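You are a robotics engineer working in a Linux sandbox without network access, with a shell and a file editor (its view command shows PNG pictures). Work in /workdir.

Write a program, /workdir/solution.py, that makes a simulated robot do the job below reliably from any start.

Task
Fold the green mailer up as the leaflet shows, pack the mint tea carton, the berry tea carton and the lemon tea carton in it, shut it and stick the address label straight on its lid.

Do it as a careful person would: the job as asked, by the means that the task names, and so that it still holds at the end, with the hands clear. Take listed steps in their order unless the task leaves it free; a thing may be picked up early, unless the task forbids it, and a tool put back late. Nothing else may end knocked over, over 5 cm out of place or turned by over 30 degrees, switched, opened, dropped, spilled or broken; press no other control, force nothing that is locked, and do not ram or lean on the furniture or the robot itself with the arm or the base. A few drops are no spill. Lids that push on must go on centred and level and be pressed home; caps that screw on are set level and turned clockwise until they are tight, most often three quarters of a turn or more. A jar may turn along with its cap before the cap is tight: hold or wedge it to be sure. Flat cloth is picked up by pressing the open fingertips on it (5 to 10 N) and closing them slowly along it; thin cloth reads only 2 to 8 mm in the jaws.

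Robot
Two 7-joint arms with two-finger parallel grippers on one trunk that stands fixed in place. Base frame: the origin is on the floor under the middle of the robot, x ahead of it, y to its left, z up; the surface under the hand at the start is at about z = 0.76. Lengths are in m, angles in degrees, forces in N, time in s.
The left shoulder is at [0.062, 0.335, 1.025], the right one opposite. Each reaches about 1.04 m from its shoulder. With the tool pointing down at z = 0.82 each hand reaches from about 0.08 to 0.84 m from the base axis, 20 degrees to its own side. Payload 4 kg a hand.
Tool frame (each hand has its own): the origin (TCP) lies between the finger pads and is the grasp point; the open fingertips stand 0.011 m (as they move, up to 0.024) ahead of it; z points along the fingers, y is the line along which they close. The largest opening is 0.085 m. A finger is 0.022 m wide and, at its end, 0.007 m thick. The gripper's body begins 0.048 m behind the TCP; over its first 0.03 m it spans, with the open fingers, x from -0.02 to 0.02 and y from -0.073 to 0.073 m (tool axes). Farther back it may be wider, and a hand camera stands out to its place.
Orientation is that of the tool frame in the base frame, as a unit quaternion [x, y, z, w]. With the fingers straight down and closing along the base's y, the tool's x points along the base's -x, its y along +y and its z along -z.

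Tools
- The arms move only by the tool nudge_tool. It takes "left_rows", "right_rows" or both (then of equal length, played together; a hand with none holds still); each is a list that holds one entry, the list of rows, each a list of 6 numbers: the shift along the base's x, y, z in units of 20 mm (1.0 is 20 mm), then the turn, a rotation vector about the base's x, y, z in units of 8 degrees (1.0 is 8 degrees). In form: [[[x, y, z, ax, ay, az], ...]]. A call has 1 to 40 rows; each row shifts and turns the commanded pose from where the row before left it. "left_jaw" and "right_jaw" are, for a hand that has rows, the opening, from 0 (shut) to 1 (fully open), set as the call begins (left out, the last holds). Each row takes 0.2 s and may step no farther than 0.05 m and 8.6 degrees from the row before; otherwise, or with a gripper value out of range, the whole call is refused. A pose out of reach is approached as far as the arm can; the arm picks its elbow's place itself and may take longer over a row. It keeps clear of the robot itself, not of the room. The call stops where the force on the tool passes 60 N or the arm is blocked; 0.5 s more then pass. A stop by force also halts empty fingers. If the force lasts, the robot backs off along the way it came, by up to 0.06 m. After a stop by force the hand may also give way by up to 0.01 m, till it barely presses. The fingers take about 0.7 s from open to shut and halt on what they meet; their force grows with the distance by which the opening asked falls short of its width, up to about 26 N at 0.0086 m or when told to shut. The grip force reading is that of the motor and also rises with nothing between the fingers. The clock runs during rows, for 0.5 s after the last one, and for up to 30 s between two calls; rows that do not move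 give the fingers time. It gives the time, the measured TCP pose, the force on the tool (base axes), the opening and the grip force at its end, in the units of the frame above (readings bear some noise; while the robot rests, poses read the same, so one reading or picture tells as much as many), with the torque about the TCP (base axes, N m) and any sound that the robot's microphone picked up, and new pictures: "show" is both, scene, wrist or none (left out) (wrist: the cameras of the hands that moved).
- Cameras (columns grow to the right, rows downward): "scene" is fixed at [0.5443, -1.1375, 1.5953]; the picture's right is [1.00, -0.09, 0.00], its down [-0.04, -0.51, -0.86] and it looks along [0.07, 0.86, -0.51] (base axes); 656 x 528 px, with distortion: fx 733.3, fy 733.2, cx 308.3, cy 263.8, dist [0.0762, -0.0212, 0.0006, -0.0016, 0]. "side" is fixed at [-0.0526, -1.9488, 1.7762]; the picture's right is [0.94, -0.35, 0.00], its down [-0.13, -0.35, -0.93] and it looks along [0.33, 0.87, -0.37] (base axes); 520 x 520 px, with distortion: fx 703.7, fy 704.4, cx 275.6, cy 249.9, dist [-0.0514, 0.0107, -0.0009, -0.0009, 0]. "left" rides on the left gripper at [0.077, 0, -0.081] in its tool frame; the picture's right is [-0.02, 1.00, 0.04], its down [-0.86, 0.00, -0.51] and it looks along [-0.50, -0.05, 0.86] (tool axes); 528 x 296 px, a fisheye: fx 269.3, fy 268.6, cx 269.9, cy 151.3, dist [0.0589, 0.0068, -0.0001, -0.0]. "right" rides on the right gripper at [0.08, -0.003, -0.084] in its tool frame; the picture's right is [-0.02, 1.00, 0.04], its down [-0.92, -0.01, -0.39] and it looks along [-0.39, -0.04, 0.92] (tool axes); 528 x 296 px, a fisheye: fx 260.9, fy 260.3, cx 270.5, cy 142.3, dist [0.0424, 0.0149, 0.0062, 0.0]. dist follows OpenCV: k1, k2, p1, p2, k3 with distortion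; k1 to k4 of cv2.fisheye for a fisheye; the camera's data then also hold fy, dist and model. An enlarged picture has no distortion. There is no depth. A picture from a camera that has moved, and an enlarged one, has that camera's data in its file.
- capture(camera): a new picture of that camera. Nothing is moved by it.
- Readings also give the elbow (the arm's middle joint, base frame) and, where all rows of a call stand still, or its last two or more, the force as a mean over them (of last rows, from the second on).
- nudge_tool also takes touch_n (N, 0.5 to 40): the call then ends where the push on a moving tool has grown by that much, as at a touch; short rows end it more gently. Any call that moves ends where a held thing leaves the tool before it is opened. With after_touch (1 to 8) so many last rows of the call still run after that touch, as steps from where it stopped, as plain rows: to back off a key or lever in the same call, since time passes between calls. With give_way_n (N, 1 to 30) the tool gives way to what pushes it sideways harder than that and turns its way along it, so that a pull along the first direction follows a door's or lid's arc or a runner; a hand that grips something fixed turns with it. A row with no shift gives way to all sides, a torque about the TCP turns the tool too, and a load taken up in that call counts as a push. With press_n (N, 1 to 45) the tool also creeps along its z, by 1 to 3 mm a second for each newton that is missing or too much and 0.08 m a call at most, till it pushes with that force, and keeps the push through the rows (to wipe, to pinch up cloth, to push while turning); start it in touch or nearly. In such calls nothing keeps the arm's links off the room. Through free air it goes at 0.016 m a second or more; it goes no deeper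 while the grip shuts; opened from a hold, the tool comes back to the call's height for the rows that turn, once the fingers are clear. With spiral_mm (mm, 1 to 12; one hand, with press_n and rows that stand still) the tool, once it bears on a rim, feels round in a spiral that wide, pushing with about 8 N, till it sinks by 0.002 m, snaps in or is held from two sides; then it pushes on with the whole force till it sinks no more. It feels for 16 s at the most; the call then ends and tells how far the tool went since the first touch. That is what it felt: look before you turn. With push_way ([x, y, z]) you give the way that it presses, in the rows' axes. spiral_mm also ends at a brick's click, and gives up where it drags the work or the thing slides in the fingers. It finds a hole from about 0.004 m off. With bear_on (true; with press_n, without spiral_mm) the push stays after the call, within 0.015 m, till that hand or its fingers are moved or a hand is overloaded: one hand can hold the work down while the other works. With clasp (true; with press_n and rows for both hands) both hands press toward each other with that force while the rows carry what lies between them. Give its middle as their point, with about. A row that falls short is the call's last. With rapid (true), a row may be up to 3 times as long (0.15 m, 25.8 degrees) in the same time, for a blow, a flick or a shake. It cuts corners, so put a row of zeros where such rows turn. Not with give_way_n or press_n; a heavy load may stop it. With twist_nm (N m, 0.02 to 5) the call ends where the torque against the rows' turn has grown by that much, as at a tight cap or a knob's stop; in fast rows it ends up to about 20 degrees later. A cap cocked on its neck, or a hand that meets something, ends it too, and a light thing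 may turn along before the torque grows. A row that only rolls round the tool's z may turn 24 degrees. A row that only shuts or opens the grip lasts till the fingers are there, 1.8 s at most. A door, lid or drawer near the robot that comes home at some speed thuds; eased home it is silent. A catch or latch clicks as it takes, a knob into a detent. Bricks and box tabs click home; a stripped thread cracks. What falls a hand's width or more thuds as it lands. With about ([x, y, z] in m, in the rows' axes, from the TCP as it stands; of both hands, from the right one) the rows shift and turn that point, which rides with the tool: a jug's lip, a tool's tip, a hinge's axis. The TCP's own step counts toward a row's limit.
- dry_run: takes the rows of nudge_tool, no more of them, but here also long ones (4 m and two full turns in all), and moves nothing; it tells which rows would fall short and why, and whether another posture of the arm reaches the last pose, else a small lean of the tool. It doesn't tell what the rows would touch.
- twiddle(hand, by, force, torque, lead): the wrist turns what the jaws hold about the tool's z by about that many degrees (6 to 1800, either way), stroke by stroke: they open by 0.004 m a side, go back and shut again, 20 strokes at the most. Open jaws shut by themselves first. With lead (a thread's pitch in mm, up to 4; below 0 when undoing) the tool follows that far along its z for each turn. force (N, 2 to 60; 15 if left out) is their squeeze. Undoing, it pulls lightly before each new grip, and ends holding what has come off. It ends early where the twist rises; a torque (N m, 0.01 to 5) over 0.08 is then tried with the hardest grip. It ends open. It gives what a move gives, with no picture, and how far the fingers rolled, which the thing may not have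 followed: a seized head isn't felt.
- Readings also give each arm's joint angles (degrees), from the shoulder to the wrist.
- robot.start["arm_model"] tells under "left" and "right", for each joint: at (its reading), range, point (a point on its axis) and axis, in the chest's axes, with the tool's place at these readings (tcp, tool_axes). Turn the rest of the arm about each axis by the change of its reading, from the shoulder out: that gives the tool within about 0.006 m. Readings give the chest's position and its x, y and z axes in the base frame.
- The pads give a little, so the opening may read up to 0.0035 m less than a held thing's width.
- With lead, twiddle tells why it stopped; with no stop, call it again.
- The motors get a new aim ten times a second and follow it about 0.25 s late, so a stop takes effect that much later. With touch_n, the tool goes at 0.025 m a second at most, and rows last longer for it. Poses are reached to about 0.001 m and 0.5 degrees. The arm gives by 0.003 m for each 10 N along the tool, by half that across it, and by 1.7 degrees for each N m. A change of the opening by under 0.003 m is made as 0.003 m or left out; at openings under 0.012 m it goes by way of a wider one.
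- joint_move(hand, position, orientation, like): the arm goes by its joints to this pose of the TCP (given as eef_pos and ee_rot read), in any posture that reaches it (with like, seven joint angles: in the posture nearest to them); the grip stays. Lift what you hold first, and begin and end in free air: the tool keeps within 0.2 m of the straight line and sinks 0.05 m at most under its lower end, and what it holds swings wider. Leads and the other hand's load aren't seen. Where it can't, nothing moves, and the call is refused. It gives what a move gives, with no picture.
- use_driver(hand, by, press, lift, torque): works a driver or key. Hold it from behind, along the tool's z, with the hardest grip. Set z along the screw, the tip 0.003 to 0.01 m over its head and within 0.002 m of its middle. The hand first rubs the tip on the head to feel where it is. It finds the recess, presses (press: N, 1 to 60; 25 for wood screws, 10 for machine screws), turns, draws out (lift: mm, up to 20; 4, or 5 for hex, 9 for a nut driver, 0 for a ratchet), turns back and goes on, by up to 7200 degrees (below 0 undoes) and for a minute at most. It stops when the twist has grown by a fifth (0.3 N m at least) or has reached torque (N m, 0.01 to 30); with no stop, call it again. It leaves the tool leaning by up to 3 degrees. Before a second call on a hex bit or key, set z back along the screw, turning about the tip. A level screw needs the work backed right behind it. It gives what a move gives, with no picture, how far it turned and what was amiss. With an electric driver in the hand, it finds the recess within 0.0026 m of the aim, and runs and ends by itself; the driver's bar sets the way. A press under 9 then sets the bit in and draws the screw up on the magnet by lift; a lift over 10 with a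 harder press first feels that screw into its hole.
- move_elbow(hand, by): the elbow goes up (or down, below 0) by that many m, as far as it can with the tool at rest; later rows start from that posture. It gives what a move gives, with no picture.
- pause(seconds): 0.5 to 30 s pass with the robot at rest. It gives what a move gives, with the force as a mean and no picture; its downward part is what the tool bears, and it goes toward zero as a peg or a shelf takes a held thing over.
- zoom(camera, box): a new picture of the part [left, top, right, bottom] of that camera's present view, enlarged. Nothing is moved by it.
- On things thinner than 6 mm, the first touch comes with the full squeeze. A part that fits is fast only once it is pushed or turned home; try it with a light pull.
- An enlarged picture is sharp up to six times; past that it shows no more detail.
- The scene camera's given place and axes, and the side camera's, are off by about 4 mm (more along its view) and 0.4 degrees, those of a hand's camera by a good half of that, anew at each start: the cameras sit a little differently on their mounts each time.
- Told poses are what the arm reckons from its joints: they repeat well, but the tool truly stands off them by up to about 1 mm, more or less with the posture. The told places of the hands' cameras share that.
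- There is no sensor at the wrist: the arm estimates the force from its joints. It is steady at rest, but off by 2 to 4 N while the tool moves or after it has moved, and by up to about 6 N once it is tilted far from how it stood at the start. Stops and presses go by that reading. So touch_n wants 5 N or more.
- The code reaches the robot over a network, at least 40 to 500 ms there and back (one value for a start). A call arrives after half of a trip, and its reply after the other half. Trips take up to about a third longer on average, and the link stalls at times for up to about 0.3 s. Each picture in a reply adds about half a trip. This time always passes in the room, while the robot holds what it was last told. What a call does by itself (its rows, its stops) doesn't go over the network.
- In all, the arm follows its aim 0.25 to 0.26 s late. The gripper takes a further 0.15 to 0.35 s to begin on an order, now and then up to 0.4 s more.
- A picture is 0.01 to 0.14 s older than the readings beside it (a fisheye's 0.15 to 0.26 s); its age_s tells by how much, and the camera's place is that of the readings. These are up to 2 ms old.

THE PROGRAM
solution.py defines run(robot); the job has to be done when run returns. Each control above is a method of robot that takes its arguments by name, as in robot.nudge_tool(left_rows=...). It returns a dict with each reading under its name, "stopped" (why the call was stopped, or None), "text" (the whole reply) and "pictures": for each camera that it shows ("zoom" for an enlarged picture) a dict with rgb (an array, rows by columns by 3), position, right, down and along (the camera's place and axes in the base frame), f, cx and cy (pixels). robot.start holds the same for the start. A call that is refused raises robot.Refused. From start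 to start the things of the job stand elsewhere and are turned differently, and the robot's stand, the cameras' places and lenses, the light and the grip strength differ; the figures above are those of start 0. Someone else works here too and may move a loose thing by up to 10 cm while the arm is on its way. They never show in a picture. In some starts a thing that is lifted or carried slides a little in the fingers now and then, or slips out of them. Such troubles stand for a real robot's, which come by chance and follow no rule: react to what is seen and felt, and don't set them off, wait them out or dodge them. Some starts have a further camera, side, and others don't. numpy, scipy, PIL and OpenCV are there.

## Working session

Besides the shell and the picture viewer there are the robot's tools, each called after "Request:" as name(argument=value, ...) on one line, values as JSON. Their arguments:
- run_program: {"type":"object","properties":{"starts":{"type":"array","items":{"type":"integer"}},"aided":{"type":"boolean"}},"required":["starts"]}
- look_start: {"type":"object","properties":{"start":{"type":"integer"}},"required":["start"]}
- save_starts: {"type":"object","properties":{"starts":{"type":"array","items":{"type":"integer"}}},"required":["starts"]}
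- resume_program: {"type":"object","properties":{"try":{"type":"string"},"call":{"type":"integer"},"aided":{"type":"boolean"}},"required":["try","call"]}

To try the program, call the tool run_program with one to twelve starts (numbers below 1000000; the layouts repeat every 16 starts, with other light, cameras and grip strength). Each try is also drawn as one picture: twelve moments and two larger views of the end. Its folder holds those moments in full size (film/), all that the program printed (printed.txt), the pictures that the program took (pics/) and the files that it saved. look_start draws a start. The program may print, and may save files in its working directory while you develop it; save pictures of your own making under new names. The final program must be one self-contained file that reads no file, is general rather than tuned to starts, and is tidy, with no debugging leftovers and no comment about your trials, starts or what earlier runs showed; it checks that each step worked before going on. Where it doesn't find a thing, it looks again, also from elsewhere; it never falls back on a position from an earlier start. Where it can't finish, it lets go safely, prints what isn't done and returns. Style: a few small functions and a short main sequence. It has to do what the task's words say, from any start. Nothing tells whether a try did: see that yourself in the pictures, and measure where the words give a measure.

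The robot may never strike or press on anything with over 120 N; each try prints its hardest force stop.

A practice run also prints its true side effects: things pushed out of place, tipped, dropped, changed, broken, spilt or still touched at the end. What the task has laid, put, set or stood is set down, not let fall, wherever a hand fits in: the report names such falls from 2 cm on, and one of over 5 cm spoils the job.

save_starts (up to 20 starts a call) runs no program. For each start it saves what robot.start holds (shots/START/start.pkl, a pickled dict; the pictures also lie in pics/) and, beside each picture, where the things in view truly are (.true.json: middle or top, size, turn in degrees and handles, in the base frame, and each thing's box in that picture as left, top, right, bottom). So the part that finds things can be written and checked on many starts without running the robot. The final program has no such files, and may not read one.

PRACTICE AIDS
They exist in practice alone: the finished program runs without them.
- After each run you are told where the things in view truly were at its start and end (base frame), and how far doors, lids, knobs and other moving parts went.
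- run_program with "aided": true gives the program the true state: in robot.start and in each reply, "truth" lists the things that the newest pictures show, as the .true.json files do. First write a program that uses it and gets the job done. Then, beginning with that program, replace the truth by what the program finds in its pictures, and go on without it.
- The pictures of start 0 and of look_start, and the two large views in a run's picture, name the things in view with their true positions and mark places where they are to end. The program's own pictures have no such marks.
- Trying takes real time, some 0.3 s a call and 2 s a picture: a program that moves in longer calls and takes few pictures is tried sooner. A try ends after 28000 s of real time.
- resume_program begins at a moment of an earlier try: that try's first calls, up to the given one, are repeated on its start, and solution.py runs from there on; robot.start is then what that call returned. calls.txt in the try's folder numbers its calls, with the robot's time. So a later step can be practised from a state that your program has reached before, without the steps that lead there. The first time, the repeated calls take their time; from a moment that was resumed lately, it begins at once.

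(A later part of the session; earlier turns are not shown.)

```bash
cd /workdir && cat src/40_vision.py src/45_common.py
```

```text
def channels(rgb):
    return np.moveaxis(rgb, -1, 0)


def green(rgb):
    r, g, b = channels(rgb)
    return (g > 1.12 * r + 2) & (g > 1.02 * b)


def dark(rgb):
    light = rgb.max(axis=2)
    return light < 0.42 * np.percentile(light, 75)


def black(rgb):
    light = rgb.max(axis=2)
    return (light < 0.55 * np.percentile(light, 75)) & (rgb.min(axis=2) > 0.68 * light)


def white(rgb):
    least = cv2.morphologyEx(rgb.min(axis=2), cv2.MORPH_CLOSE, np.ones((7, 7)))
    return least > 0.58 * np.percentile(least, 97)


def framed(hue, leeway):
    """The test for a pale panel in a frame of that hue, as on the top of a tea carton."""
    def panels(rgb):
        hues, saturations, _ = channels(cv2.cvtColor(rgb, cv2.COLOR_RGB2HSV))
        frame = (np.abs((hues - hue + 180) % 360 - 180) < leeway) & (saturations > (0.42 if hue < 90 else 0.12))
        least, found = rgb.min(axis=2), []
        for level in np.percentile(least, 99) * np.array([0.25, 0.35, 0.45, 0.55, 0.65, 0.75]):
            for blob in cv2.findContours(np.uint8(least > level), cv2.RETR_LIST, cv2.CHAIN_APPROX_SIMPLE)[0]:
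                if 150 < -cv2.contourArea(blob, True) < 20000:
                    hull = cv2.convexHull(blob)
                    inner = paint([hull], frame.shape)
                    if frame[cv2.dilate(inner, np.ones((7, 7))) > inner].mean() > 0.4:
                        found.append(hull)
        return paint(found, frame.shape) > 0
    return panels


CARTONS = {"mint": framed(165, 50), "berry": framed(325, 42), "lemon": framed(48, 18)}


class Camera:
    """What is learnt about a hand's camera: the error of its given place (mm) and turn (degrees), and its colour cast."""

    def __init__(self):
        self.error, self.gains = np.zeros(6), np.ones(3, np.float32)


class View:
    """One picture of a hand's camera."""

    def __init__(self, picture, camera):
        self.picture, self.camera = picture, camera
        self.raw = cv2.GaussianBlur(picture["rgb"].astype(np.float32), (0, 0), 0.7)
        self.given = shift(np.multiply(picture["position"], 1000))
        self.given[:3, :3] = np.column_stack([picture[axis] for axis in ("right", "down", "along")])

    @property
    def rgb(self):
        return self.raw * self.camera.gains

    @property
    def pose(self):
        error = shift(self.camera.error[:3])
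        error[:3, :3] = Rotation.from_rotvec(self.camera.error[3:], degrees=True).as_matrix()
        return self.given @ error

    def pixels(self, points):
        x, y, z = np.moveaxis(apply(np.linalg.inv(self.pose), points), -1, 0)
        radius = np.hypot(x, y) + 1e-9
        angle = np.minimum(np.arctan2(radius, z), 1.6)
        scale = angle * np.polyval([*self.picture["dist"][::-1], 1], angle ** 2) / radius
        return np.stack([self.picture["f"] * scale * x + self.picture["cx"], self.picture["fy"] * scale * y + self.picture["cy"]], -1)

    def cast(self, points, height):
        """Where the lines of sight through the points meet a level plane."""
        eye = self.pose[:3, 3]
        return eye + (points - eye) * (eye[2] - height) / np.maximum(eye[2] - points[:, 2:], 30)


def sample(image, pixels, outside=np.nan):
    return cv2.remap(image.astype(np.float32), pixels.astype(np.float32), None, cv2.INTER_LINEAR, borderValue=(outside,) * 3)


def level_grid(middle, reach, cell):
    """Points on a level plane; columns run along x and rows along y."""
    line = np.arange(-reach, reach + 1, cell)
    x, y = np.meshgrid(line, line)
    return np.dstack([x, y, 0 * x]) + middle


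def paint(outlines, shape):
    image = np.zeros(shape[:2], np.uint8)
    for outline in outlines:
        cv2.fillPoly(image, [np.round(outline * 16).astype(np.int32)], 1, shift=4)
    return image.astype(np.float32)


def beads(corners, spacing=6):
    """Points along a closed outline."""
    corners = np.asarray(corners, float)
    edges = zip(corners, np.roll(corners, -1, axis=0))
    return np.vstack([np.linspace(a, b, int(np.linalg.norm(b - a) / spacing) + 1, endpoint=False) for a, b in edges])


OUTLINES = {name: beads([(u, v, 1.5) for u, v in panel[3]]) for name, panel in PANELS.items()}


def mailer_faces(pose, angles=None):
    return [apply(pose @ panel, OUTLINES[name]) for name, panel in panel_poses(angles or {}).items()]


def search(views, colour, faces, guess, turns, reach, cell=4):
    """The best rough match of a shape, shifted by up to `reach` and turned by any of `turns` from a guess."""
    middle, best = guess[:3, 3], (-np.inf, guess)
    shadows = {(view, angle): [view.cast(face, middle[2])[:, :2] - middle[:2] for face in faces(guess @ turn(Z, angle))]
               for view in views for angle in turns}
    half = int(min(max(np.abs(face).max() for shadow in shadows.values() for face in shadow), 320) / cell) + 5
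    grid = level_grid(middle, half * cell + reach, cell)
    seen = {view: sample(colour(view.rgb) - 0.35, view.pixels(grid), 0) for view in views}
    for angle in turns:
        shapes = {view: paint([face / cell + half for face in shadows[view, angle]], (2 * half + 1,) * 2) for view in views}
        shapes = {view: 2 * shape - cv2.dilate(shape, np.ones((9, 9))) for view, shape in shapes.items()}
        _, score, _, (column, row) = cv2.minMaxLoc(sum(cv2.matchTemplate(seen[view], shapes[view], cv2.TM_CCORR) for view in views))
        if score > best[0]:
            best = score, shift(column * cell - reach, row * cell - reach, 0) @ guess @ turn(Z, angle)
    return best[1]


def sharpen(view, places, normals):
    """Moves points near an edge to where the colour is halfway between those on its two sides."""
    for _ in range(2 if len(places) else 0):
        colours = sample(view.rgb, places[:, None] + normals[:, None] * np.linspace(-2.5, 2.5, 11)[:, None])
        colours = colours - colours[:, -1:]
        share = (colours * colours[:, :1]).sum(axis=2) / ((colours[:, :1] ** 2).sum(axis=2) + 1e-9)
        places = places + normals * np.nan_to_num(np.clip(share, 0, 1).mean(axis=1) - 0.5)[:, None] * 5.5
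    return places


def match_edges(view, colour, faces, reach):
    """Pairs points on a shape's silhouette with the nearest edges of a colour.

    Returns the points' indices, their normals, the edges' offsets along these and how many points were in plain sight."""
    mask, outlines = colour(view.rgb), [view.pixels(face) for face in faces]
    normals = []
    for outline in outlines:
        along = (np.roll(outline, -1, 0) - np.roll(outline, 1, 0)) * np.sign(cv2.contourArea(outline.astype(np.float32), True))
        normals.append(along[:, ::-1] * [1, -1] / (np.linalg.norm(along, axis=1, keepdims=True) + 1e-9))
    points, normals = np.vstack(outlines), np.vstack(normals)
    across = lambda image, offsets: sample(image, points[:, None] + normals[:, None] * np.reshape(offsets, (-1, 1)))
    ground = ~mask & ~dark(view.rgb) if colour is green else ~mask
    rim = (across(paint(outlines, mask.shape), [2, 4]).sum(axis=1) < 0.3) & (across(mask | ground, range(-2, 5)) > 0.5).all(axis=1)
    offsets = np.arange(-reach - 1, reach + 2)
    inside = across(mask, offsets) > 0.5
    beyond = ~inside & (across(ground, offsets + 1) > 0.5)
    edges = inside[:, :-3] & inside[:, 1:-2] & beyond[:, 2:-1] & beyond[:, 3:]
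    index = np.flatnonzero(rim & edges.any(axis=1))
    step = 1 + np.argmin(np.where(edges[index], np.abs(offsets[1:-2] + 0.5), np.inf), axis=1)
    places = points[index] + normals[index] * (offsets[step, None] + 0.5)
    return index, normals[index], (sharpen(view, places, normals[index]) * normals[index]).sum(axis=1), rim.sum()


def refine(views, colour, faces, start, spread, reaches=(14, 8, 4, 3)):
    """Fits the values that `faces` takes to the edges seen; returns them and the share of the silhouette that agrees."""
    values = start = np.array(start, float)

    def gaps(values):
        points = np.vstack(faces(values))
        places = [view.pixels(points[match[0]]) for view, match in zip(views, matches)]
        return np.concatenate([(place * match[1]).sum(axis=1) - match[2] for place, match in zip(places, matches)])

    for reach in reaches:
        matches = [match_edges(view, colour, faces(values), reach) for view in views]
        now = gaps(values)
        slopes = np.column_stack([(gaps(values + nudge) - now) / 0.01 for nudge in np.diag(spread) * 0.01])
        change = np.zeros(len(values))
        for _ in range(8):
            weighted = slopes.T / (1 + ((now + slopes @ change) * 4 / reach) ** 2)
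            change = -np.linalg.solve(weighted @ slopes + 2 * np.eye(len(values)), weighted @ now + 2 * (values - start) / spread)
        values = values + change * spread
    return values, np.sum(np.abs(gaps(values)) < 2) / max(sum(match[3] for match in matches), 20)


def placed(x, y, z, yaw):
    return shift(x, y, z) @ turn(Z, yaw)


def place_of(pose):
    return np.r_[pose[:3, 3], bearing(pose[:, 0])]


def find_blank(views, cameras):
    """Finds the flat mailer, which also shows how the cameras sit on the hands and how they render colours."""
    def faces(values):
        cameras[LEFT].error, cameras[RIGHT].error = values[4:10], values[10:]
        return mailer_faces(placed(*values[:4]))

    rough = search(views, green, mailer_faces, shift(540, 0, 760), range(0, 360, 6), 300, 6)
    spread = [20, 20, 15, 10] + [2, 2, 3, 0.25, 0.25, 0.25] * 2
    values, agreement = refine(views, green, faces, np.r_[place_of(rough), np.zeros(12)], spread, (14, 8, 5, 3, 3))
    if agreement < 0.7:
        return None
    for camera in cameras.values():
        shade = np.median(np.vstack([view.raw[green(view.raw)] for view in views if view.camera is camera]), axis=0)
        camera.gains = np.float32([0.68, 1, 0.79] * (shade[1] / shade))
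    return placed(*values[:4])


def block_faces(pose, length, width, height):
    """The top and the sides of a block whose top's middle is at the pose."""
    top = np.array([(-1, -1, 0), (1, -1, 0), (1, 1, 0), (-1, 1, 0)]) * (length / 2, width / 2, 0)
    sides = [(a, b, b - height * Z, a - height * Z) for a, b in zip(top, np.roll(top, 1, axis=0)) if height]
    share = np.linspace(0, 1, 12, endpoint=False)[:, None]
    return [apply(pose, np.vstack([a + (b - a) * share for a, b in zip(face, np.roll(face, -1, axis=0))])) for face in [top] + sides]


def find_block(views, colour, size, guess, reach, slack):
    """Finds a level block; `slack` tells how unsure its top's height and its size are. Returns its pose, size and agreement."""
    rough = search(views, colour, lambda pose: block_faces(pose, *size), guess, range(-90, 90, 10), reach, 3)
    faces = lambda values: block_faces(placed(*values[:4]), *values[4:], size[2])
    values, agreement = refine(views, colour, faces, [*place_of(rough), *size[:2]], [10, 10, slack[0], 10, slack[1], slack[1]], (10, 6, 3, 3))
    return placed(*values[:4]), values[4:], agreement


def clearance_map(views, pose):
    """A function that tells how far points lie from the dark things beside the flat mailer."""
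    cell, blank = 4, mailer_faces(pose)
    grid = level_grid(pose[:3, 3], 520, cell)
    cells = lambda points: (points - grid[0, 0])[:, :2] / cell
    free = cv2.dilate(paint(map(cells, blank), grid.shape), np.ones((5, 5))) > 0
    free |= grid[..., 0] < np.vstack(blank)[:, 0].min() + 40
    for view in views:
        light = sample(view.rgb[..., 1], view.pixels(grid))
        free |= light > 0.7 * np.nanpercentile(light, 75)
    free = cv2.morphologyEx(cv2.morphologyEx(np.uint8(free), cv2.MORPH_CLOSE, np.ones((3, 3))), cv2.MORPH_OPEN, np.ones((25, 25)))
    distance = cell * (cv2.distanceTransform(free, cv2.DIST_L2, 5) - cv2.distanceTransform(1 - free, cv2.DIST_L2, 5))
    return lambda points: sample(distance, cells(points)[None], 0).min()


class Mailer:
    """What is known of the mailer: its pose, the angles of its creases and the room around it."""

    def __init__(self):
        self.pose, self.angles = placed(540, 0, 760, -90), dict.fromkeys(PANELS, 0)
        self.home = self.clearance = None

    @property
    def table(self):
        return self.pose[2, 3]

    def place(self, x=WORK_X):
        """A pose square to the robot, in the lane where the mailer is worked on."""
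        return placed(x, self.home[1], self.table, -90)

    def squeeze(self, pose, margin=18, more=()):
        """The cost of a pose in which the blank, or `more` points that go with it, come close to other things."""
        return 10 * max(0, margin - self.clearance(apply(pose, np.vstack([*OUTLINES.values(), *more]))))

    def fit(self, views, guess, shape):
        """Fits the pose, and the angles that `shape` gives a guess for, to the views."""
        bent = lambda values: self.angles | dict(zip(shape, values[4:]))
        faces = lambda values: mailer_faces(placed(*values[:4]), bent(values))
        values, agreement = refine(views, green, faces, [*place_of(guess), *shape.values()], [10, 10, 0.01, 5] + [10] * len(shape))
        seen('mailer', views, faces(values), agreement, placed(*values[:4]), dict(zip(shape, values[4:])))
        return agreement, placed(*values[:4]), bent(values)

    def locate(self, views, shapes=({},)):
        """Measures the mailer anew; `shapes` holds the crease angles that it may have by now."""
        guess, loose = self.pose, {name: self.angles[name] for name in LOOSE if 3 < abs(self.angles[name]) != 90}
        for _ in range(2):
            agreement, pose, angles = max((self.fit(views, guess, loose | shape) for shape in shapes), key=lambda fit: fit[0])
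            if agreement > 0.6:
                self.pose, self.angles = pose, angles
                return True
            guess = search(views, green, lambda pose: mailer_faces(pose, self.angles | shapes[0]), guess, range(-30, 31, 6), 132)
        return False


def both(paths, **options):
    return arms.move_both({hand: [box.pose @ pose for pose in path] for hand, path in paths.items()}, **options)


def go(hand, path, **options):
    """Moves a hand along poses given in the mailer's frame."""
    return both({hand: path}, **options)


def travel(hand, pose, height=130, **options):
    arms.travel({hand: box.pose @ pose}, box.table + height, **options)


def local(hand):
    return np.linalg.inv(box.pose) @ arms.pose(hand)


def rise(hand, distance=60, **options):
    return arms.move(hand, [shift(0, 0, distance) @ arms.pose(hand)], **options)


def downward(hand):
    """The way to press straight down: its slant makes up for the way the arm gives."""
    return unit(0.35 * unit((shoulder(hand) - arms.pose(hand)[:3, 3]) * (1, 1, 0)) - Z).tolist()


def press(hand, force, path=(), **options):
    """Presses down and keeps pressing, along the path if there is one."""
    way = downward(hand)
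    arms.move(hand, [arms.pose(hand)] * 8 + list(path), press_n=force, push_way=way, bear_on=True, **options)
    arms.exits[hand] = None, [-50 * arms.pose(hand)[:3, :3].T @ way]


def pinch(hand, thickness=3):
    width = arms.grip(hand, 0); note('taken')
    if abs(width - thickness) > 1.7:
        raise Unfinished("the fingers missed the card")


def take(hand, grip, opening=45, way=((0, 0, -60),), thickness=3):
    """Pinches the card; the hand comes in, and later leaves, by the `way` (in the tool's frame)."""
    path = [grip @ shift(offset) for offset in reversed(way)] + [grip]
    travel(hand, path[0], height=205, jaw=opening)
    arms.exits[hand] = opening, way
    if go(hand, path, stride=5, touch_n=14):
        raise Unfinished("the fingers ran into the card")
    pinch(hand, thickness)


def let_go(*hands):
    """Ends the hands' grips or presses; each hand goes back the way it came."""
    for hand in hands:
        opening, way = arms.exits.pop(hand, (None, ()))
        if opening:
            arms.grip(hand, opening)
        path = [arms.pose(hand) @ shift(offset) for offset in way]
        arms.move(hand, path)
        if path and np.linalg.norm((path[-1] - arms.pose(hand))[:3, 3]) > 5:
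            arms.move(hand, path[-1:])


def lookout(hand, ahead=-20):
    return tool(box.pose[:3, 3] + (ahead, -hand * 165, 215), leaning(-hand * Y, 20), -hand * Y)


def find_mailer(*shapes):
    """Takes the hands off the mailer and looks at it, from other places too if need be."""
    let_go(*reversed(list(arms.exits)))
    for ahead in (-20, -80, 50):
        arms.travel({hand: lookout(hand, ahead) for hand in NAME}, box.table + 215, jaw=85)
        if box.locate(arms.look(*NAME), shapes or ({},)):
            return
    raise Unfinished("the mailer was not seen in the shape that it should have by now")


def persist(step, *arguments, tries=3):
    """Repeats a step until its own checks pass."""
    for left in reversed(range(tries)):
        try:
            return step(*arguments)
        except Unfinished as trouble:
            log('   RETRY', step.__name__, trouble)
            if not left:
                raise


def fold(step, hand, shape, tries=4):
    """Repeats a folding step until it goes through and the creases are seen to stay near their angles in `shape`."""
    for _ in range(tries):
        before, trouble = dict(box.angles), None
        try:
            step(hand)
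        except Unfinished as error:
            trouble = error; log('   TROUBLE', step.__name__, trouble)
        find_mailer(*({name: before[name] + (shape[name] - before[name]) * share for name in shape} for share in (1, 0.5, 0)[:1 + 2 * bool(shape)]))
        if not trouble and all(box.angles[name] > angle - 15 for name, angle in shape.items() if angle > 0):
            return
    raise trouble or Unfinished("a crease sprang back")


def surveys():
    """Yields sets of views of the whole table, each from other places."""
    for x, y in ((530, 0), (470, 60), (590, -60)):
        views = []
        for side, camera in ((135, Y), (200, -Y)):
            arms.travel({hand: tool((x, y - hand * side, 1020), -Z, hand * camera) for hand in NAME}, 1000, jaw=85)
            views += arms.look(*NAME)
        yield views


def survey_blank():
    """Finds the flat mailer and the free room around it."""
    for views in surveys():
        pose = find_blank(views, arms.cameras)
        if pose is not None:
            box.pose, box.clearance = pose, clearance_map(views, pose); seen('mailer', views, mailer_faces(pose), 1, pose)
            return
    raise Unfinished("the flat mailer was not found")


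def feel_table(hand, place):
    """Touches the flat card to learn the table's height."""
    pose = tool(place, -Z, hand * box.pose[1, :3])
    travel(hand, shift(0, 0, 16) @ pose, jaw=0)
    if not go(hand, [shift(0, 0, -12) @ pose], stride=1, touch_n=6):
        raise Unfinished("the table was not felt")
    box.pose[2, 3] = apply(arms.pose(hand), (0, 0, TIP))[2] - 3; note('felt')


def choose_home():
    """Where the blank has room to lie square to the robot, and the right hand has room beside it."""
    aisle = [(225, v, 0) for v in range(-55, 180, 6)]
    nearest = max(485, np.vstack(mailer_faces(box.pose))[:, 0].min() + 75)
    cost = lambda x, y: sum(box.squeeze(placed(ahead, y, 0, -90), 25, aisle) for ahead in (x, WORK_X)) + 4 * x + abs(y)
    return min((cost(x, y), x, y) for x in nearest + np.array([0, 12, 24]) for y in box.pose[1, 3] + np.arange(-120, 121, 2))[1:]


def way_home():
    first, last = (place_of(pose @ shift(HUB)) for pose in (box.pose, box.place(box.home[0])))
    first[3] = wrap(first[3], -90)
    path = [placed(*state) @ shift(-HUB) for state in np.linspace(first, last, int(abs(first[3] + 90) / 15) + 2)[1:]]
    detour = lambda pose: min(range(-60, 61, 6), key=lambda y: box.squeeze(shift(0, y, 0) @ pose) + abs(y))
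    return [shift(0, detour(pose), 0) @ pose for pose in path[:-1]] + [path[-1] @ turn(Z, np.clip(-90 - first[3], -4, 4))]


def slide_blank(path):
    """Presses both hands' fingertips on the blank and draws it along the path."""
    midway = turn(Z, wrap(place_of(path[-1])[3] - place_of(box.pose)[3]) / 2) @ box.pose
    across = midway[:3, :3].T @ -Y
    tips = {hand: tool(hand * 96 * across, leaning(hand * across, 8), hand * across) for hand in NAME}
    arms.travel({hand: box.pose @ shift(0, 0, 12) @ tip for hand, tip in tips.items()}, box.table + 130, jaw=0)
    arms.move_both({hand: [pose @ shift(0, 0, -0.5) @ tip for pose in [box.pose] * 3 + path] for hand, tip in tips.items()}, stride=10)
    box.pose = path[-1]; note('slid', arms.force(LEFT))
    both({hand: [shift(0, 0, 30) @ tip] for hand, tip in tips.items()}, loaded=True)


def square_blank():
    """Turns the flat mailer square to the robot."""
    survey_blank()
    box.home = choose_home(); log('   home', np.array(box.home))
    feel_table(LEFT if box.pose[1, 3] > 0 else RIGHT, (0, 0, 0))
    for _ in range(12):
        find_mailer()
        if np.abs(place_of(np.linalg.inv(box.place(box.home[0])) @ box.pose) / (16, 16, 1, 6)).max() < 1:
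            return
        slide_blank(way_home()[:3])
    raise Unfinished("the flat mailer did not follow the fingers")
```

```bash
cd /workdir && cat src/50_fold.py src/60_pack.py
```

```text
def hold_down(hand):
    pose = tool((0, 35, 6), leaning(hand * X, 28), Y, (0, 6.5 * hand, TIP))
    travel(hand, pose @ shift(0, 0, -30), jaw=0)
    go(hand, [pose])
    press(hand, 43)


def lift_front_edge(hand):
    """Lifts the flat front wall half way, by the friction of a finger's pad on its cut edge."""
    corner = (0, -hand * 42.5, fingertip(85))
    at = lambda angle, radius: tool(apply(turn(-X, angle, FRONT), (hand * 26, -54 - radius, -0.7)), leaning(-Y, 4), -hand * X, corner)
    radius = lambda: np.linalg.norm((apply(local(hand), corner) - FRONT)[1:])
    travel(hand, shift(0, 0, 4) @ at(0, 76), height=45, jaw=85)
    go(hand, [at(0, 76), at(0, 61)], stride=1.5); note('touch', radius())
    edge = radius()
    go(hand, [at(angle, edge - 10) for angle in steps(0, 50, 1.3)], loaded=True); note('lifted', radius())
    lifted = radius() > edge - 6
    go(hand, [shift(0, -28, 8) @ local(hand)], loaded=True)
    if not lifted:
        raise Unfinished("the front wall did not come up")


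def push_front_wall(hand):
    def at(angle, radius=52):
        place = apply(turn(-X, angle, FRONT), (hand * 25, -54 - radius, 0))
        return tool(place, leaning(-Y, np.interp(angle, [40, 110], [45, 15])), -hand * X, (0, 6.5 * hand, TIP))

    rise(hand, 10, jaw=0)
    travel(hand, at(14, 100), height=55)
    go(hand, [at(13, 80), at(18, 62)] + [at(angle) for angle in steps(30, 120, 10)], stride=10)
    go(hand, [at(angle) for angle in steps(122, 148, 2)], touch_n=15); note('over')
    arms.wait(8)
    go(hand, [at(angle) for angle in steps(125, 55, 10)] + [at(55, 95)])


def fold_front_wall(hand):
    hold_down(-hand)
    if box.angles["front"] < 12:
        feel_table(hand, (hand * 30, -70, 0))
        lift_front_edge(hand)
    push_front_wall(hand)


def front_grip(hand, angle=88, lean=40):
    flat = tool((hand * 42, -54 - 55, 1.5), (-hand * sin(lean), cos(lean), 0), -hand * X, (0, 0, 0))
    return turn(-X, angle, FRONT) @ flat


def take_front(hand, pose):
    """Takes the mailer by its front wall and slides it to the pose."""
    if not arms.holding[hand]:
        take(hand, front_grip(hand))
    box.pose = pose
    go(hand, [front_grip(hand)], stride=8)


def lid_grip(hand, wall=90, lid=-35, rise=12):
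    flat = tool((hand * (91 - 0.2 * rise), 180 + rise, 1.5), (-hand * cos(rise), -sin(rise), 0), Y, (0, 0, 0))
    return turn(X, wall, BACK) @ turn(X, lid, LID) @ flat


PAST_WING = (-4, 0, -14), (72, 0, -35)


def take_lid(hand, wall, lid):
    """Takes the lid, coming in along its plane so that the wrist stays close, and brings it to these angles."""
    now = box.angles["back"], box.angles["lid"]
    take(hand, lid_grip(hand, *now), 70, PAST_WING)
    go(hand, [lid_grip(hand, *angles) for angles in np.linspace(now, (wall, lid), 8)], stride=8); note('lid')


def rolled(hand, angle, reach=232):
    """The blank tipped up on the side of `hand`, about the end of its other side."""
    return turn(-hand * Y, angle, (-hand * reach, 0, 0))


def both_grips(hand, roll, sag, wall, lid, front):
    """The poses of one hand on the lid and of the other on the front wall."""
    return {hand: rolled(hand, roll) @ turn(-X, sag, FRONT) @ lid_grip(hand, wall, lid), -hand: rolled(hand, roll) @ front_grip(-hand, front)}


def bend_back(hand, *states, **options):
    poses = [both_grips(hand, *state) for ends in zip(states, states[1:]) for state in np.linspace(*ends, 13)]
    both({side: [pose[side] for pose in poses] for side in NAME}, **options); note('bent', arms.force(hand))


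def fold_back_wall(hand):
    """Tips the blank so that `hand` can take the lid, and bends the back wall well past upright."""
    take_front(-hand, box.place(min(box.home[0], WORK_X - 10)))
    states = [(0, 0, box.angles["back"], box.angles["lid"], 88)]
    if both_grips(hand, *states[0])[hand][2, 3] < 80:
        states = [(24, 10.5, *states[0][2:]), (17, 4, 35, -20, 100)]
    tipping = [rolled(hand, angle) @ front_grip(-hand) for angle in steps(0, states[0][0], 3)]
    go(-hand, tipping); note('rolled')
    try:
        take(hand, both_grips(hand, *states[0])[hand], 70, [(0, 0, -70)])
    except Unfinished:
        let_go(hand)
        go(-hand, tipping[::-1], touch_n=10)
        raise
    upright, rest = (0, 0, 115, -35, 80), (0, 0, 85, -35, 88)
    bend_back(hand, *states, (0, 0, 62, -20, 92), upright)
    arms.exits[hand] = 70, PAST_WING
    bend_back(hand, upright, (0, 0, 150, -62, 72), touch_n=15)
    arms.wait(8)
    bend_back(hand, upright, rest)
    box.pose = box.place()
    both({side: [pose] for side, pose in both_grips(hand, *rest).items()}, stride=8)


def ear_grip(hand, wall, angle):
    way, lean, rise = (-1, -15, 88) if wall == "front" else (1, 29, 72)
    flat = tool((hand * (125.5 - way * 1.5), way * 96, 1.5), (-hand * sin(lean), -way * cos(lean), 0), -way * hand * X)
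    return panel_poses({wall: rise, (wall + " ear", hand): angle})[wall + " ear", hand] @ flat


def fold_ears(hand):
    stretch = lambda pose: max(0, wrist_reach(hand, pose @ ear_grip(hand, "back", 153)) - 712)
    places = [shift(x, y, 0) @ box.place() for x in range(-70, 1, 10) for y in range(-30, 31, 5)]
    take_front(-hand, min(places, key=lambda pose: stretch(pose) + box.squeeze(pose, 8) + np.linalg.norm(pose - box.place()) / 10))
    for wall in ("front", "back"):
        if not box.angles[wall + " ear", hand]:
            take(hand, ear_grip(hand, wall, 0), 36)
            go(hand, [ear_grip(hand, wall, angle) for angle in steps(0, 153, 8)]); note('ear')
            arms.wait(6)
            go(hand, [ear_grip(hand, wall, angle) for angle in steps(150, 90, 8)])
            box.angles[wall + " ear", hand] = 90
            let_go(hand)
    take_front(-hand, box.place())


def side_finger(hand, u, z, lean, opening=0):
    """The pose with the tip of the inner finger at `u`, `z`, midway along the side wall."""
    return tool((hand * u, 0, z), leaning(hand * X, lean) + 0.15 * Y, Y, (0, -hand * (opening / 2 + 3), TIP))


def side_sweep(hand, first=36):
    """Carries the side wall's far end up along its arc."""
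    return [side_finger(hand, 88 + 122 * cos(a), 122 * sin(a), np.interp(a, [36, 84], [45, 25])) for a in steps(first, 84, 8)]


def raise_side(hand):
    """Tips the mailer so that `hand` gets under the side wall, and creases that wall upright."""
    tipping = [rolled(hand, angle, 88.2) @ front_grip(-hand) for angle in steps(0, 21, 4)]
    sweep = side_sweep(hand)
    take_front(-hand, box.place())
    travel(hand, side_finger(hand, 250, 100, 45), height=150, jaw=0)
    go(-hand, tipping); note('tipped')
    go(hand, [side_finger(hand, 220, 85, 45), sweep[0]], stride=10)
    arms.exits[hand] = None, [(0, 0, -40)]
    go(-hand, tipping[::-1]); note('level')
    if arms.force(-hand)[2] > 16:
        raise Unfinished("the mailer slid in the fingers")
    go(hand, sweep, stride=8); note('up')
    arms.wait(6)
    go(hand, sweep[::-1], stride=12)


def wall_grip(hand):
    return side_finger(hand, 50.8, 30, 0, 62)


def hold_square(hand):
    """Holds the mailer by a finished side wall, or else by its lid with the back wall upright."""
    if box.angles["inner", hand]:
        return take(hand, wall_grip(hand), 35, thickness=9.5)
    take_front(-hand, box.place())
    take_lid(hand, 89, -35)
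    rise(hand, -12, stride=1, touch_n=6)
    rise(hand, -5); note('borne')
    let_go(-hand)


def seat_tabs(hand):
    """Pinches the side wall flat, eases the grip so that the tabs sink into their slots, and pushes it down."""
    arms.grip(hand, 26)
    go(hand, [side_finger(hand, 52, 12, 0, 62)], stride=2)
    for _ in range(8):
        if arms.grip(hand, 0) < 11:
            break
        note('stalled')
        arms.grip(hand, arms.opening(hand) + 3.5)
    arms.grip(hand, 10)
    pinch(hand, 9.5)
    arms.move(hand, [arms.pose(hand)] * 8, press_n=45, push_way=downward(hand)); note('pressed')
    arms.grip(hand, 10)


def roll_in(hand):
    """Rolls the side wall's inner half over the ears."""
    hold_square(-hand)
    sweep = side_sweep(hand, min(box.angles["outer", hand] - 4, 36))
    travel(hand, sweep[0] @ shift(0, 0, -40), height=170, jaw=0)
    go(hand, sweep, stride=10); note('up')
    arms.grip(hand, 62)
    arms.exits[hand] = 25, [(0, 0, -85)]
    stroke = (52, 105, 22), (42, 88, 20), (39, 72, 20), (42, 55, 15), (46, 38, 6), (50.8, 22, 0)
    go(hand, [side_finger(hand, *place, 62) for place in stroke], stride=6); note('down')
    seat_tabs(hand)
    box.angles |= dict.fromkeys(["front", "back", ("outer", hand), ("top", hand), ("inner", hand)], 90)


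def lock_tabs(hand, clicks):
    """Presses on the side wall until both of its tabs have clicked home."""
    for v in (0, -28, 28, 0):
        if arms.clicks < clicks + 2:
            pose = tool((hand * 83, v, 77))
            travel(hand, pose, height=110, jaw=0)
            press(hand, 45); note('top', apply(local(hand), (0, 0, TIP)))
            let_go(hand)
    if arms.clicks < clicks + 2:
        raise Unfinished("a side wall's tabs did not click home")


def fold_tray():
    fold(fold_front_wall, RIGHT if box.pose[1, 3] > -30 else LEFT, {"front": 83})
    fold(fold_back_wall, RIGHT, {"back": 72, "lid": -25})
    for hand in NAME:
        fold(fold_ears, hand, {})
    for hand in NAME:
        fold(raise_side, hand, {("outer", hand): 45})
    for hand in NAME:
        clicks = arms.clicks
        fold(roll_in, hand, {})
        lock_tabs(hand, clicks)


def lid_part(name, lid=-8, angle=0):
    return panel_poses({"back": 90, name: angle, "lid": lid})[name]


def fold_tuck(hand):
    def at(angle):
        flap = lid_part("tuck", angle=angle)
        return tool(apply(flap, (hand * 25, 272, 0)), leaning(hand * X, 30), Y, (11 * np.clip(3 * flap[1, 2], -1, 1), 0, TIP))

    travel(hand, shift(0, 30, 0) @ at(0), height=260, jaw=0)
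    go(hand, [shift(0, 8, 0) @ at(0)] + [at(angle) for angle in steps(30, 85, 10)], stride=8); note('tuck')
    arms.wait(6)
    go(hand, [at(angle) for angle in steps(85, 25, 15)] + [shift(0, 0, 35) @ at(25), shift(hand * 60, -120, 35) @ at(25)]); note('free')


def wing_grip(hand, lid, angle, lean=20):
    return lid_part(("wing", hand), lid, angle) @ tool((hand * 116.6, 192, 1.5), (-hand * sin(lean), -cos(lean), 0), -hand * X)


def tuck_in_wings(hand):
    """Bends both wings square and swings the lid half shut by them. The other hand comes from holding the lid."""
    take(hand, wing_grip(hand, -8, box.angles["wing", hand]), way=[(0, 0, -40)])
    arms.exits[-hand] = 45, [(-4, 0, -20)]
    let_go(-hand)
    take(-hand, wing_grip(-hand, -8, box.angles["wing", -hand]), way=[(0, 0, -40)])
    both({side: [wing_grip(side, *state) for state in np.linspace((-8, box.angles["wing", side]), (0, 91), 12)] for side in NAME}, stride=8); note('wings')
    box.pose = placed(575, np.clip(0, box.home[1] - 115, box.home[1] + 115), box.table, -90)
    both({side: [wing_grip(side, lid, 91) for lid in steps(0, 47, 4)] for side in NAME}, stride=8); note('wings')
    leave_wing(hand)


def leave_wing(hand):
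    arms.exits[hand] = 18, np.array([(0, -36, 0), (hand * 28, -36, 0)]) @ local(hand)[:3, :3]
    let_go(hand); note('free')


def pin_box(hand):
    pose = tool((hand * 83.5, 15, 76), leaning(hand * X, 20), hand * X, (-11, 0, TIP))
    travel(hand, shift(hand * 10, 0, 15) @ pose, height=110, jaw=0)
    go(hand, [pose])
    press(hand, 28); note('pinned', apply(local(hand), (-11, 0, TIP)))


def on_lid(hand, lid, v, lean):
    """The pose, with the jaws 50 mm open, whose rear fingertip lies on the lid."""
    place = apply(lid_part("lid", lid), (0, v, 0))
    return tool(place, leaning(-Y, lean) - 0.45 * hand * X, hand * X, (11, -hand * 25, fingertip(50)))


def astride(hand, lid, tuck):
    """The pose with one fingertip on the lid and the other on its tuck flap."""
    slant = np.degrees(np.arcsin(37 * sin(tuck) / 50))
    return on_lid(hand, lid, 228.5 + 37 * cos(tuck) - 50 * cos(slant), lid - 90 + slant)


def shut_lid(hand):
    if box.angles["lid"] < 35:
        take_lid(-hand, 90, -8)
        if box.angles["tuck"] < 25:
            fold_tuck(hand)
        tuck_in_wings(hand)
    box.pose = box.pose @ shift(0, 2, 0)
    travel(hand, astride(hand, 42, 48), height=195, jaw=50); note('astride')
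    if arms.holding[-hand]:
        leave_wing(-hand)
    pin_box(-hand)
    go(hand, [astride(hand, *state) for state in [(46, 85), (46, 100), (46, 114), (56, 114), (64, 112)]], stride=5); note('in')
    go(hand, [on_lid(hand, *state) for state in [(64, 190, 0), (70, 200, -10), (80, 200, -10), (86, 200, -10)]], stride=4); note('down')
    press(hand, 15); note('pressed', apply(local(hand), (11, -hand * 25, fingertip(50))))
    arms.wait(8)


def shut_mailer():
    shut = dict.fromkeys(["lid", "tuck", ("wing", LEFT), ("wing", RIGHT)], 90)
    fold(shut_lid, LEFT, shut)
    box.angles |= shut


def over_carton(carton, height):
    """The left hand with its fingertips `height` above a carton's top, closing across its width."""
    heading = wrap(place_of(carton)[3], -70, 180)
    return within_reach(LEFT, tool(carton[:3, 3] + height * Z, -Z, np.array([cos(heading), sin(heading), 0]), (0, 0, fingertip(55))))


def spot_carton(name, views, guess, reach, slack=2):
    pose, size, agreement = find_block(views, CARTONS[name], CARTON, guess, reach, (slack, 3))
    seen(name + ' tea carton', views, block_faces(pose, *size, 0), agreement, pose, size)
    return (pose, size[0] * 0.68) if agreement > 0.5 else (None, None)


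def find_carton(name):
    """Searches the table for a carton and ends with the left hand right above it."""
    for x, y in ((540, 330), (540, 200), (660, 400), (420, 400), (540, 30)):
        guess = placed(x, y + box.pose[1, 3], box.table + 25, -90)
        for height, reach in ((200, 270), (100, 132), (100, 132), (100, 132)):
            arms.travel({LEFT: over_carton(guess, height)}, box.table + (260 if height > 100 else 150), jaw=85)
            pose, width = spot_carton(name, arms.look(LEFT), guess, reach)
            if pose is None:
                break
            if height == 100 and np.linalg.norm((pose - guess)[:2, 3]) < 20:
                return pose, width
            guess = pose
    raise Unfinished(f"the {name} tea carton was not found")


def pick_carton(name):
    carton, width = find_carton(name)
    arms.move(LEFT, [over_carton(carton, 40)] * 4 + [over_carton(carton, 8)], jaw=width + 8)
    arms.exits[LEFT] = width + 8, [(0, 0, -90)]
    arms.move(LEFT, [over_carton(carton, -30)], stride=2, touch_n=6)
    depth = (over_carton(carton, 0) - arms.pose(LEFT))[2, 3]; note('down', depth)
    rise(LEFT, np.clip(depth - 13, 1, 3))
    arms.grip(LEFT, width - 6); note('grasped', width, arms.reading['left_grasp_force'])
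    if depth < 7 or not arms.holding[LEFT]:
        raise Unfinished(f"the fingers missed the {name} tea carton")


def set_carton(name, layer):
    """Carries a carton over the side wall and lowers it until it rests on the stack."""
    above = tool((0, 4, 112), point=(0, 0, 0))
    rise(LEFT, 30, stride=8)
    box.locate(arms.look(RIGHT))
    travel(LEFT, shift(-235, 0, -57) @ above, height=55, stride=20); note('beside')
    go(LEFT, [shift(-170, 0, 0) @ above, above], stride=14)
    go(LEFT, [shift(0, 0, 17 * layer - 76) @ above], stride=5, touch_n=6) or rise(LEFT, -50, stride=1.5, touch_n=5); note('set', local(LEFT)[:3, 3])
    if local(LEFT)[2, 3] > 78:
        raise Unfinished(f"the {name} tea carton caught on the mailer's rim")
    let_go(LEFT)


def stacked(name, layer):
    place = box.pose @ shift(0, 4, 20 + 17 * layer)
    travel(LEFT, tool((0, 0, 138)), height=150)
    carton, _ = spot_carton(name, arms.look(LEFT), place, 30)
    return carton is not None and np.abs(carton - place)[:2, 3].max() < 12


def pack_carton(name, layer):
    let_go(LEFT)
    pick_carton(name)
    set_carton(name, layer)
    if not stacked(name, layer):
        raise Unfinished(f"the {name} tea carton does not lie in its place")


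def pack_cartons():
    find_mailer()
    for layer, name in enumerate(CARTONS):
        persist(pack_carton, name, layer)
    find_mailer()


def spot_label(views, guess, reach):
    pose, size, agreement = find_block(views, white, LABEL, guess, reach, (0.15, 0.5))
    seen('address label', views, block_faces(pose, *size, 0), agreement, pose, size)
    return placed(*pose[:3, 3], wrap(place_of(pose)[3], place_of(guess)[3], 180)) if agreement > 0.5 else None


def find_label():
    """Finds the label from where it stands out against its dark feeder."""
    for views in surveys():
        feeder, size, q = find_block(views, black, FEEDER, shift(540, box.home[1] - 340, box.table + 60), 210, (1, 1))
        seen('label feeder', views, block_faces(feeder, *size, 60), q, feeder, size)
        label, views = placed(feeder[0, 3] - 55, feeder[1, 3], box.table + 75, -90), []
        for back, height in ((130, 80), (100, 55)):
            if label is not None:
                arms.travel({RIGHT: tool(apply(label, (0, -back, height)) - 45 * Y, -Z, Y)}, box.table + 170)
                views += arms.look(RIGHT)
                label = spot_label(views, label, 120)
        if label is not None:
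            return label
    raise Unfinished("the address label was not found")


def label_grip(slant, tilt=0):
    """A grip on the corner of the label's free end, in the label's frame."""
    outward = np.array([cos(slant), -sin(slant), 0])
    return tool((13, -23, 0), leaning(outward, 90 - tilt), np.cross(Z, outward))


def pick_label():
    """Peels the label off its feeder and returns the slant of the grip."""
    let_go(RIGHT)
    label = find_label()
    slant = np.clip(place_of(label)[3] + 112, 0, 45)
    grip, back = label @ label_grip(slant, 12), (0, 9, -44)
    arms.travel({RIGHT: grip @ shift(back)}, box.table + 160, jaw=22); note('pre')
    arms.exits[RIGHT] = 22, [back]
    arms.move(RIGHT, [grip], stride=5, touch_n=10)
    arms.grip(RIGHT, 0); note('gripped')
    arms.move(RIGHT, [shift(10 * Z - 25 * label[:3, 1]) @ grip], stride=3); note('peeled')
    if not 0.15 < arms.opening(RIGHT) < 1.5:
        raise Unfinished("the fingers missed the address label")
    return slant


def fingers_on_label(u, v, height):
    return LABEL_PLACE @ tool((u, v, height), -Z, -X)


def label_slip(views, pose):
    """How far the label is seen to have slid from the pose in which the fingers should hold it."""
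    faces = lambda values: block_faces(pose @ placed(*values), *LABEL)
    values, agreement = refine(views, white, faces, np.zeros(4), [5, 5, 1, 8]); seen('address label', views, faces(values), agreement, pose @ placed(*values), values)
    return placed(*values[:2], 0, values[3]) if agreement > 0.5 and np.abs(values).max() > 5 else np.eye(4)


def lay_label(slant):
    """Brings the label's far corner down on the lid, pins it there and draws the holding fingers out."""
    grip = label_grip(slant)
    laid = LABEL_PLACE @ turn(-grip[:3, 0], 3 + bearing((48 + 38 * cos(slant) + 58 * sin(slant), 33)), (-25, 35, 0))
    arms.travel({LEFT: lookout(LEFT)}, box.table + 215)
    box.locate(arms.look(LEFT))
    travel(RIGHT, shift(0, 0, 12) @ laid @ grip, height=140); note('shown')
    travel(LEFT, fingers_on_label(-5, 0, 95), height=200, jaw=85)
    laid = laid @ np.linalg.inv(label_slip(arms.look(LEFT), arms.pose(RIGHT) @ np.linalg.inv(grip))) @ grip
    go(RIGHT, [shift(0, 0, 12) @ laid, shift(0, 0, 1.5) @ laid], stride=6); note('laid')
    travel(LEFT, fingers_on_label(-16, 27, 8), jaw=0)
    arms.grip(RIGHT, 8)
    press(LEFT, 12); note('pressed')
    go(RIGHT, [shift(25 * cos(slant), -25 * sin(slant), 4) @ laid], stride=2)
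    arms.exits[RIGHT] = None, [(0, 0, -30)]
    let_go(RIGHT); note('out')


def stick_label():
    lay_label(persist(pick_label))
    for u, v in ((12, 25), (12, 8), (-12, 8), (-12, -8), (12, -8), (12, -25), (-12, -25)):
        go(LEFT, [shift(0, 0, 25) @ local(LEFT), fingers_on_label(u, v, 20)])
        go(LEFT, [fingers_on_label(u, v, 2)])
        press(LEFT, 12)
    find_mailer({"lid": 90}, {"lid": 65})
    label = spot_label(arms.look(*NAME), box.pose @ LABEL_PLACE, 60)
    if box.angles["lid"] < 75:
        raise Unfinished("the lid has come open")
    if label is None or abs(place_of(np.linalg.inv(box.pose) @ label)[3]) > 5:
        raise Unfinished("the address label was not seen straight on the lid")
```

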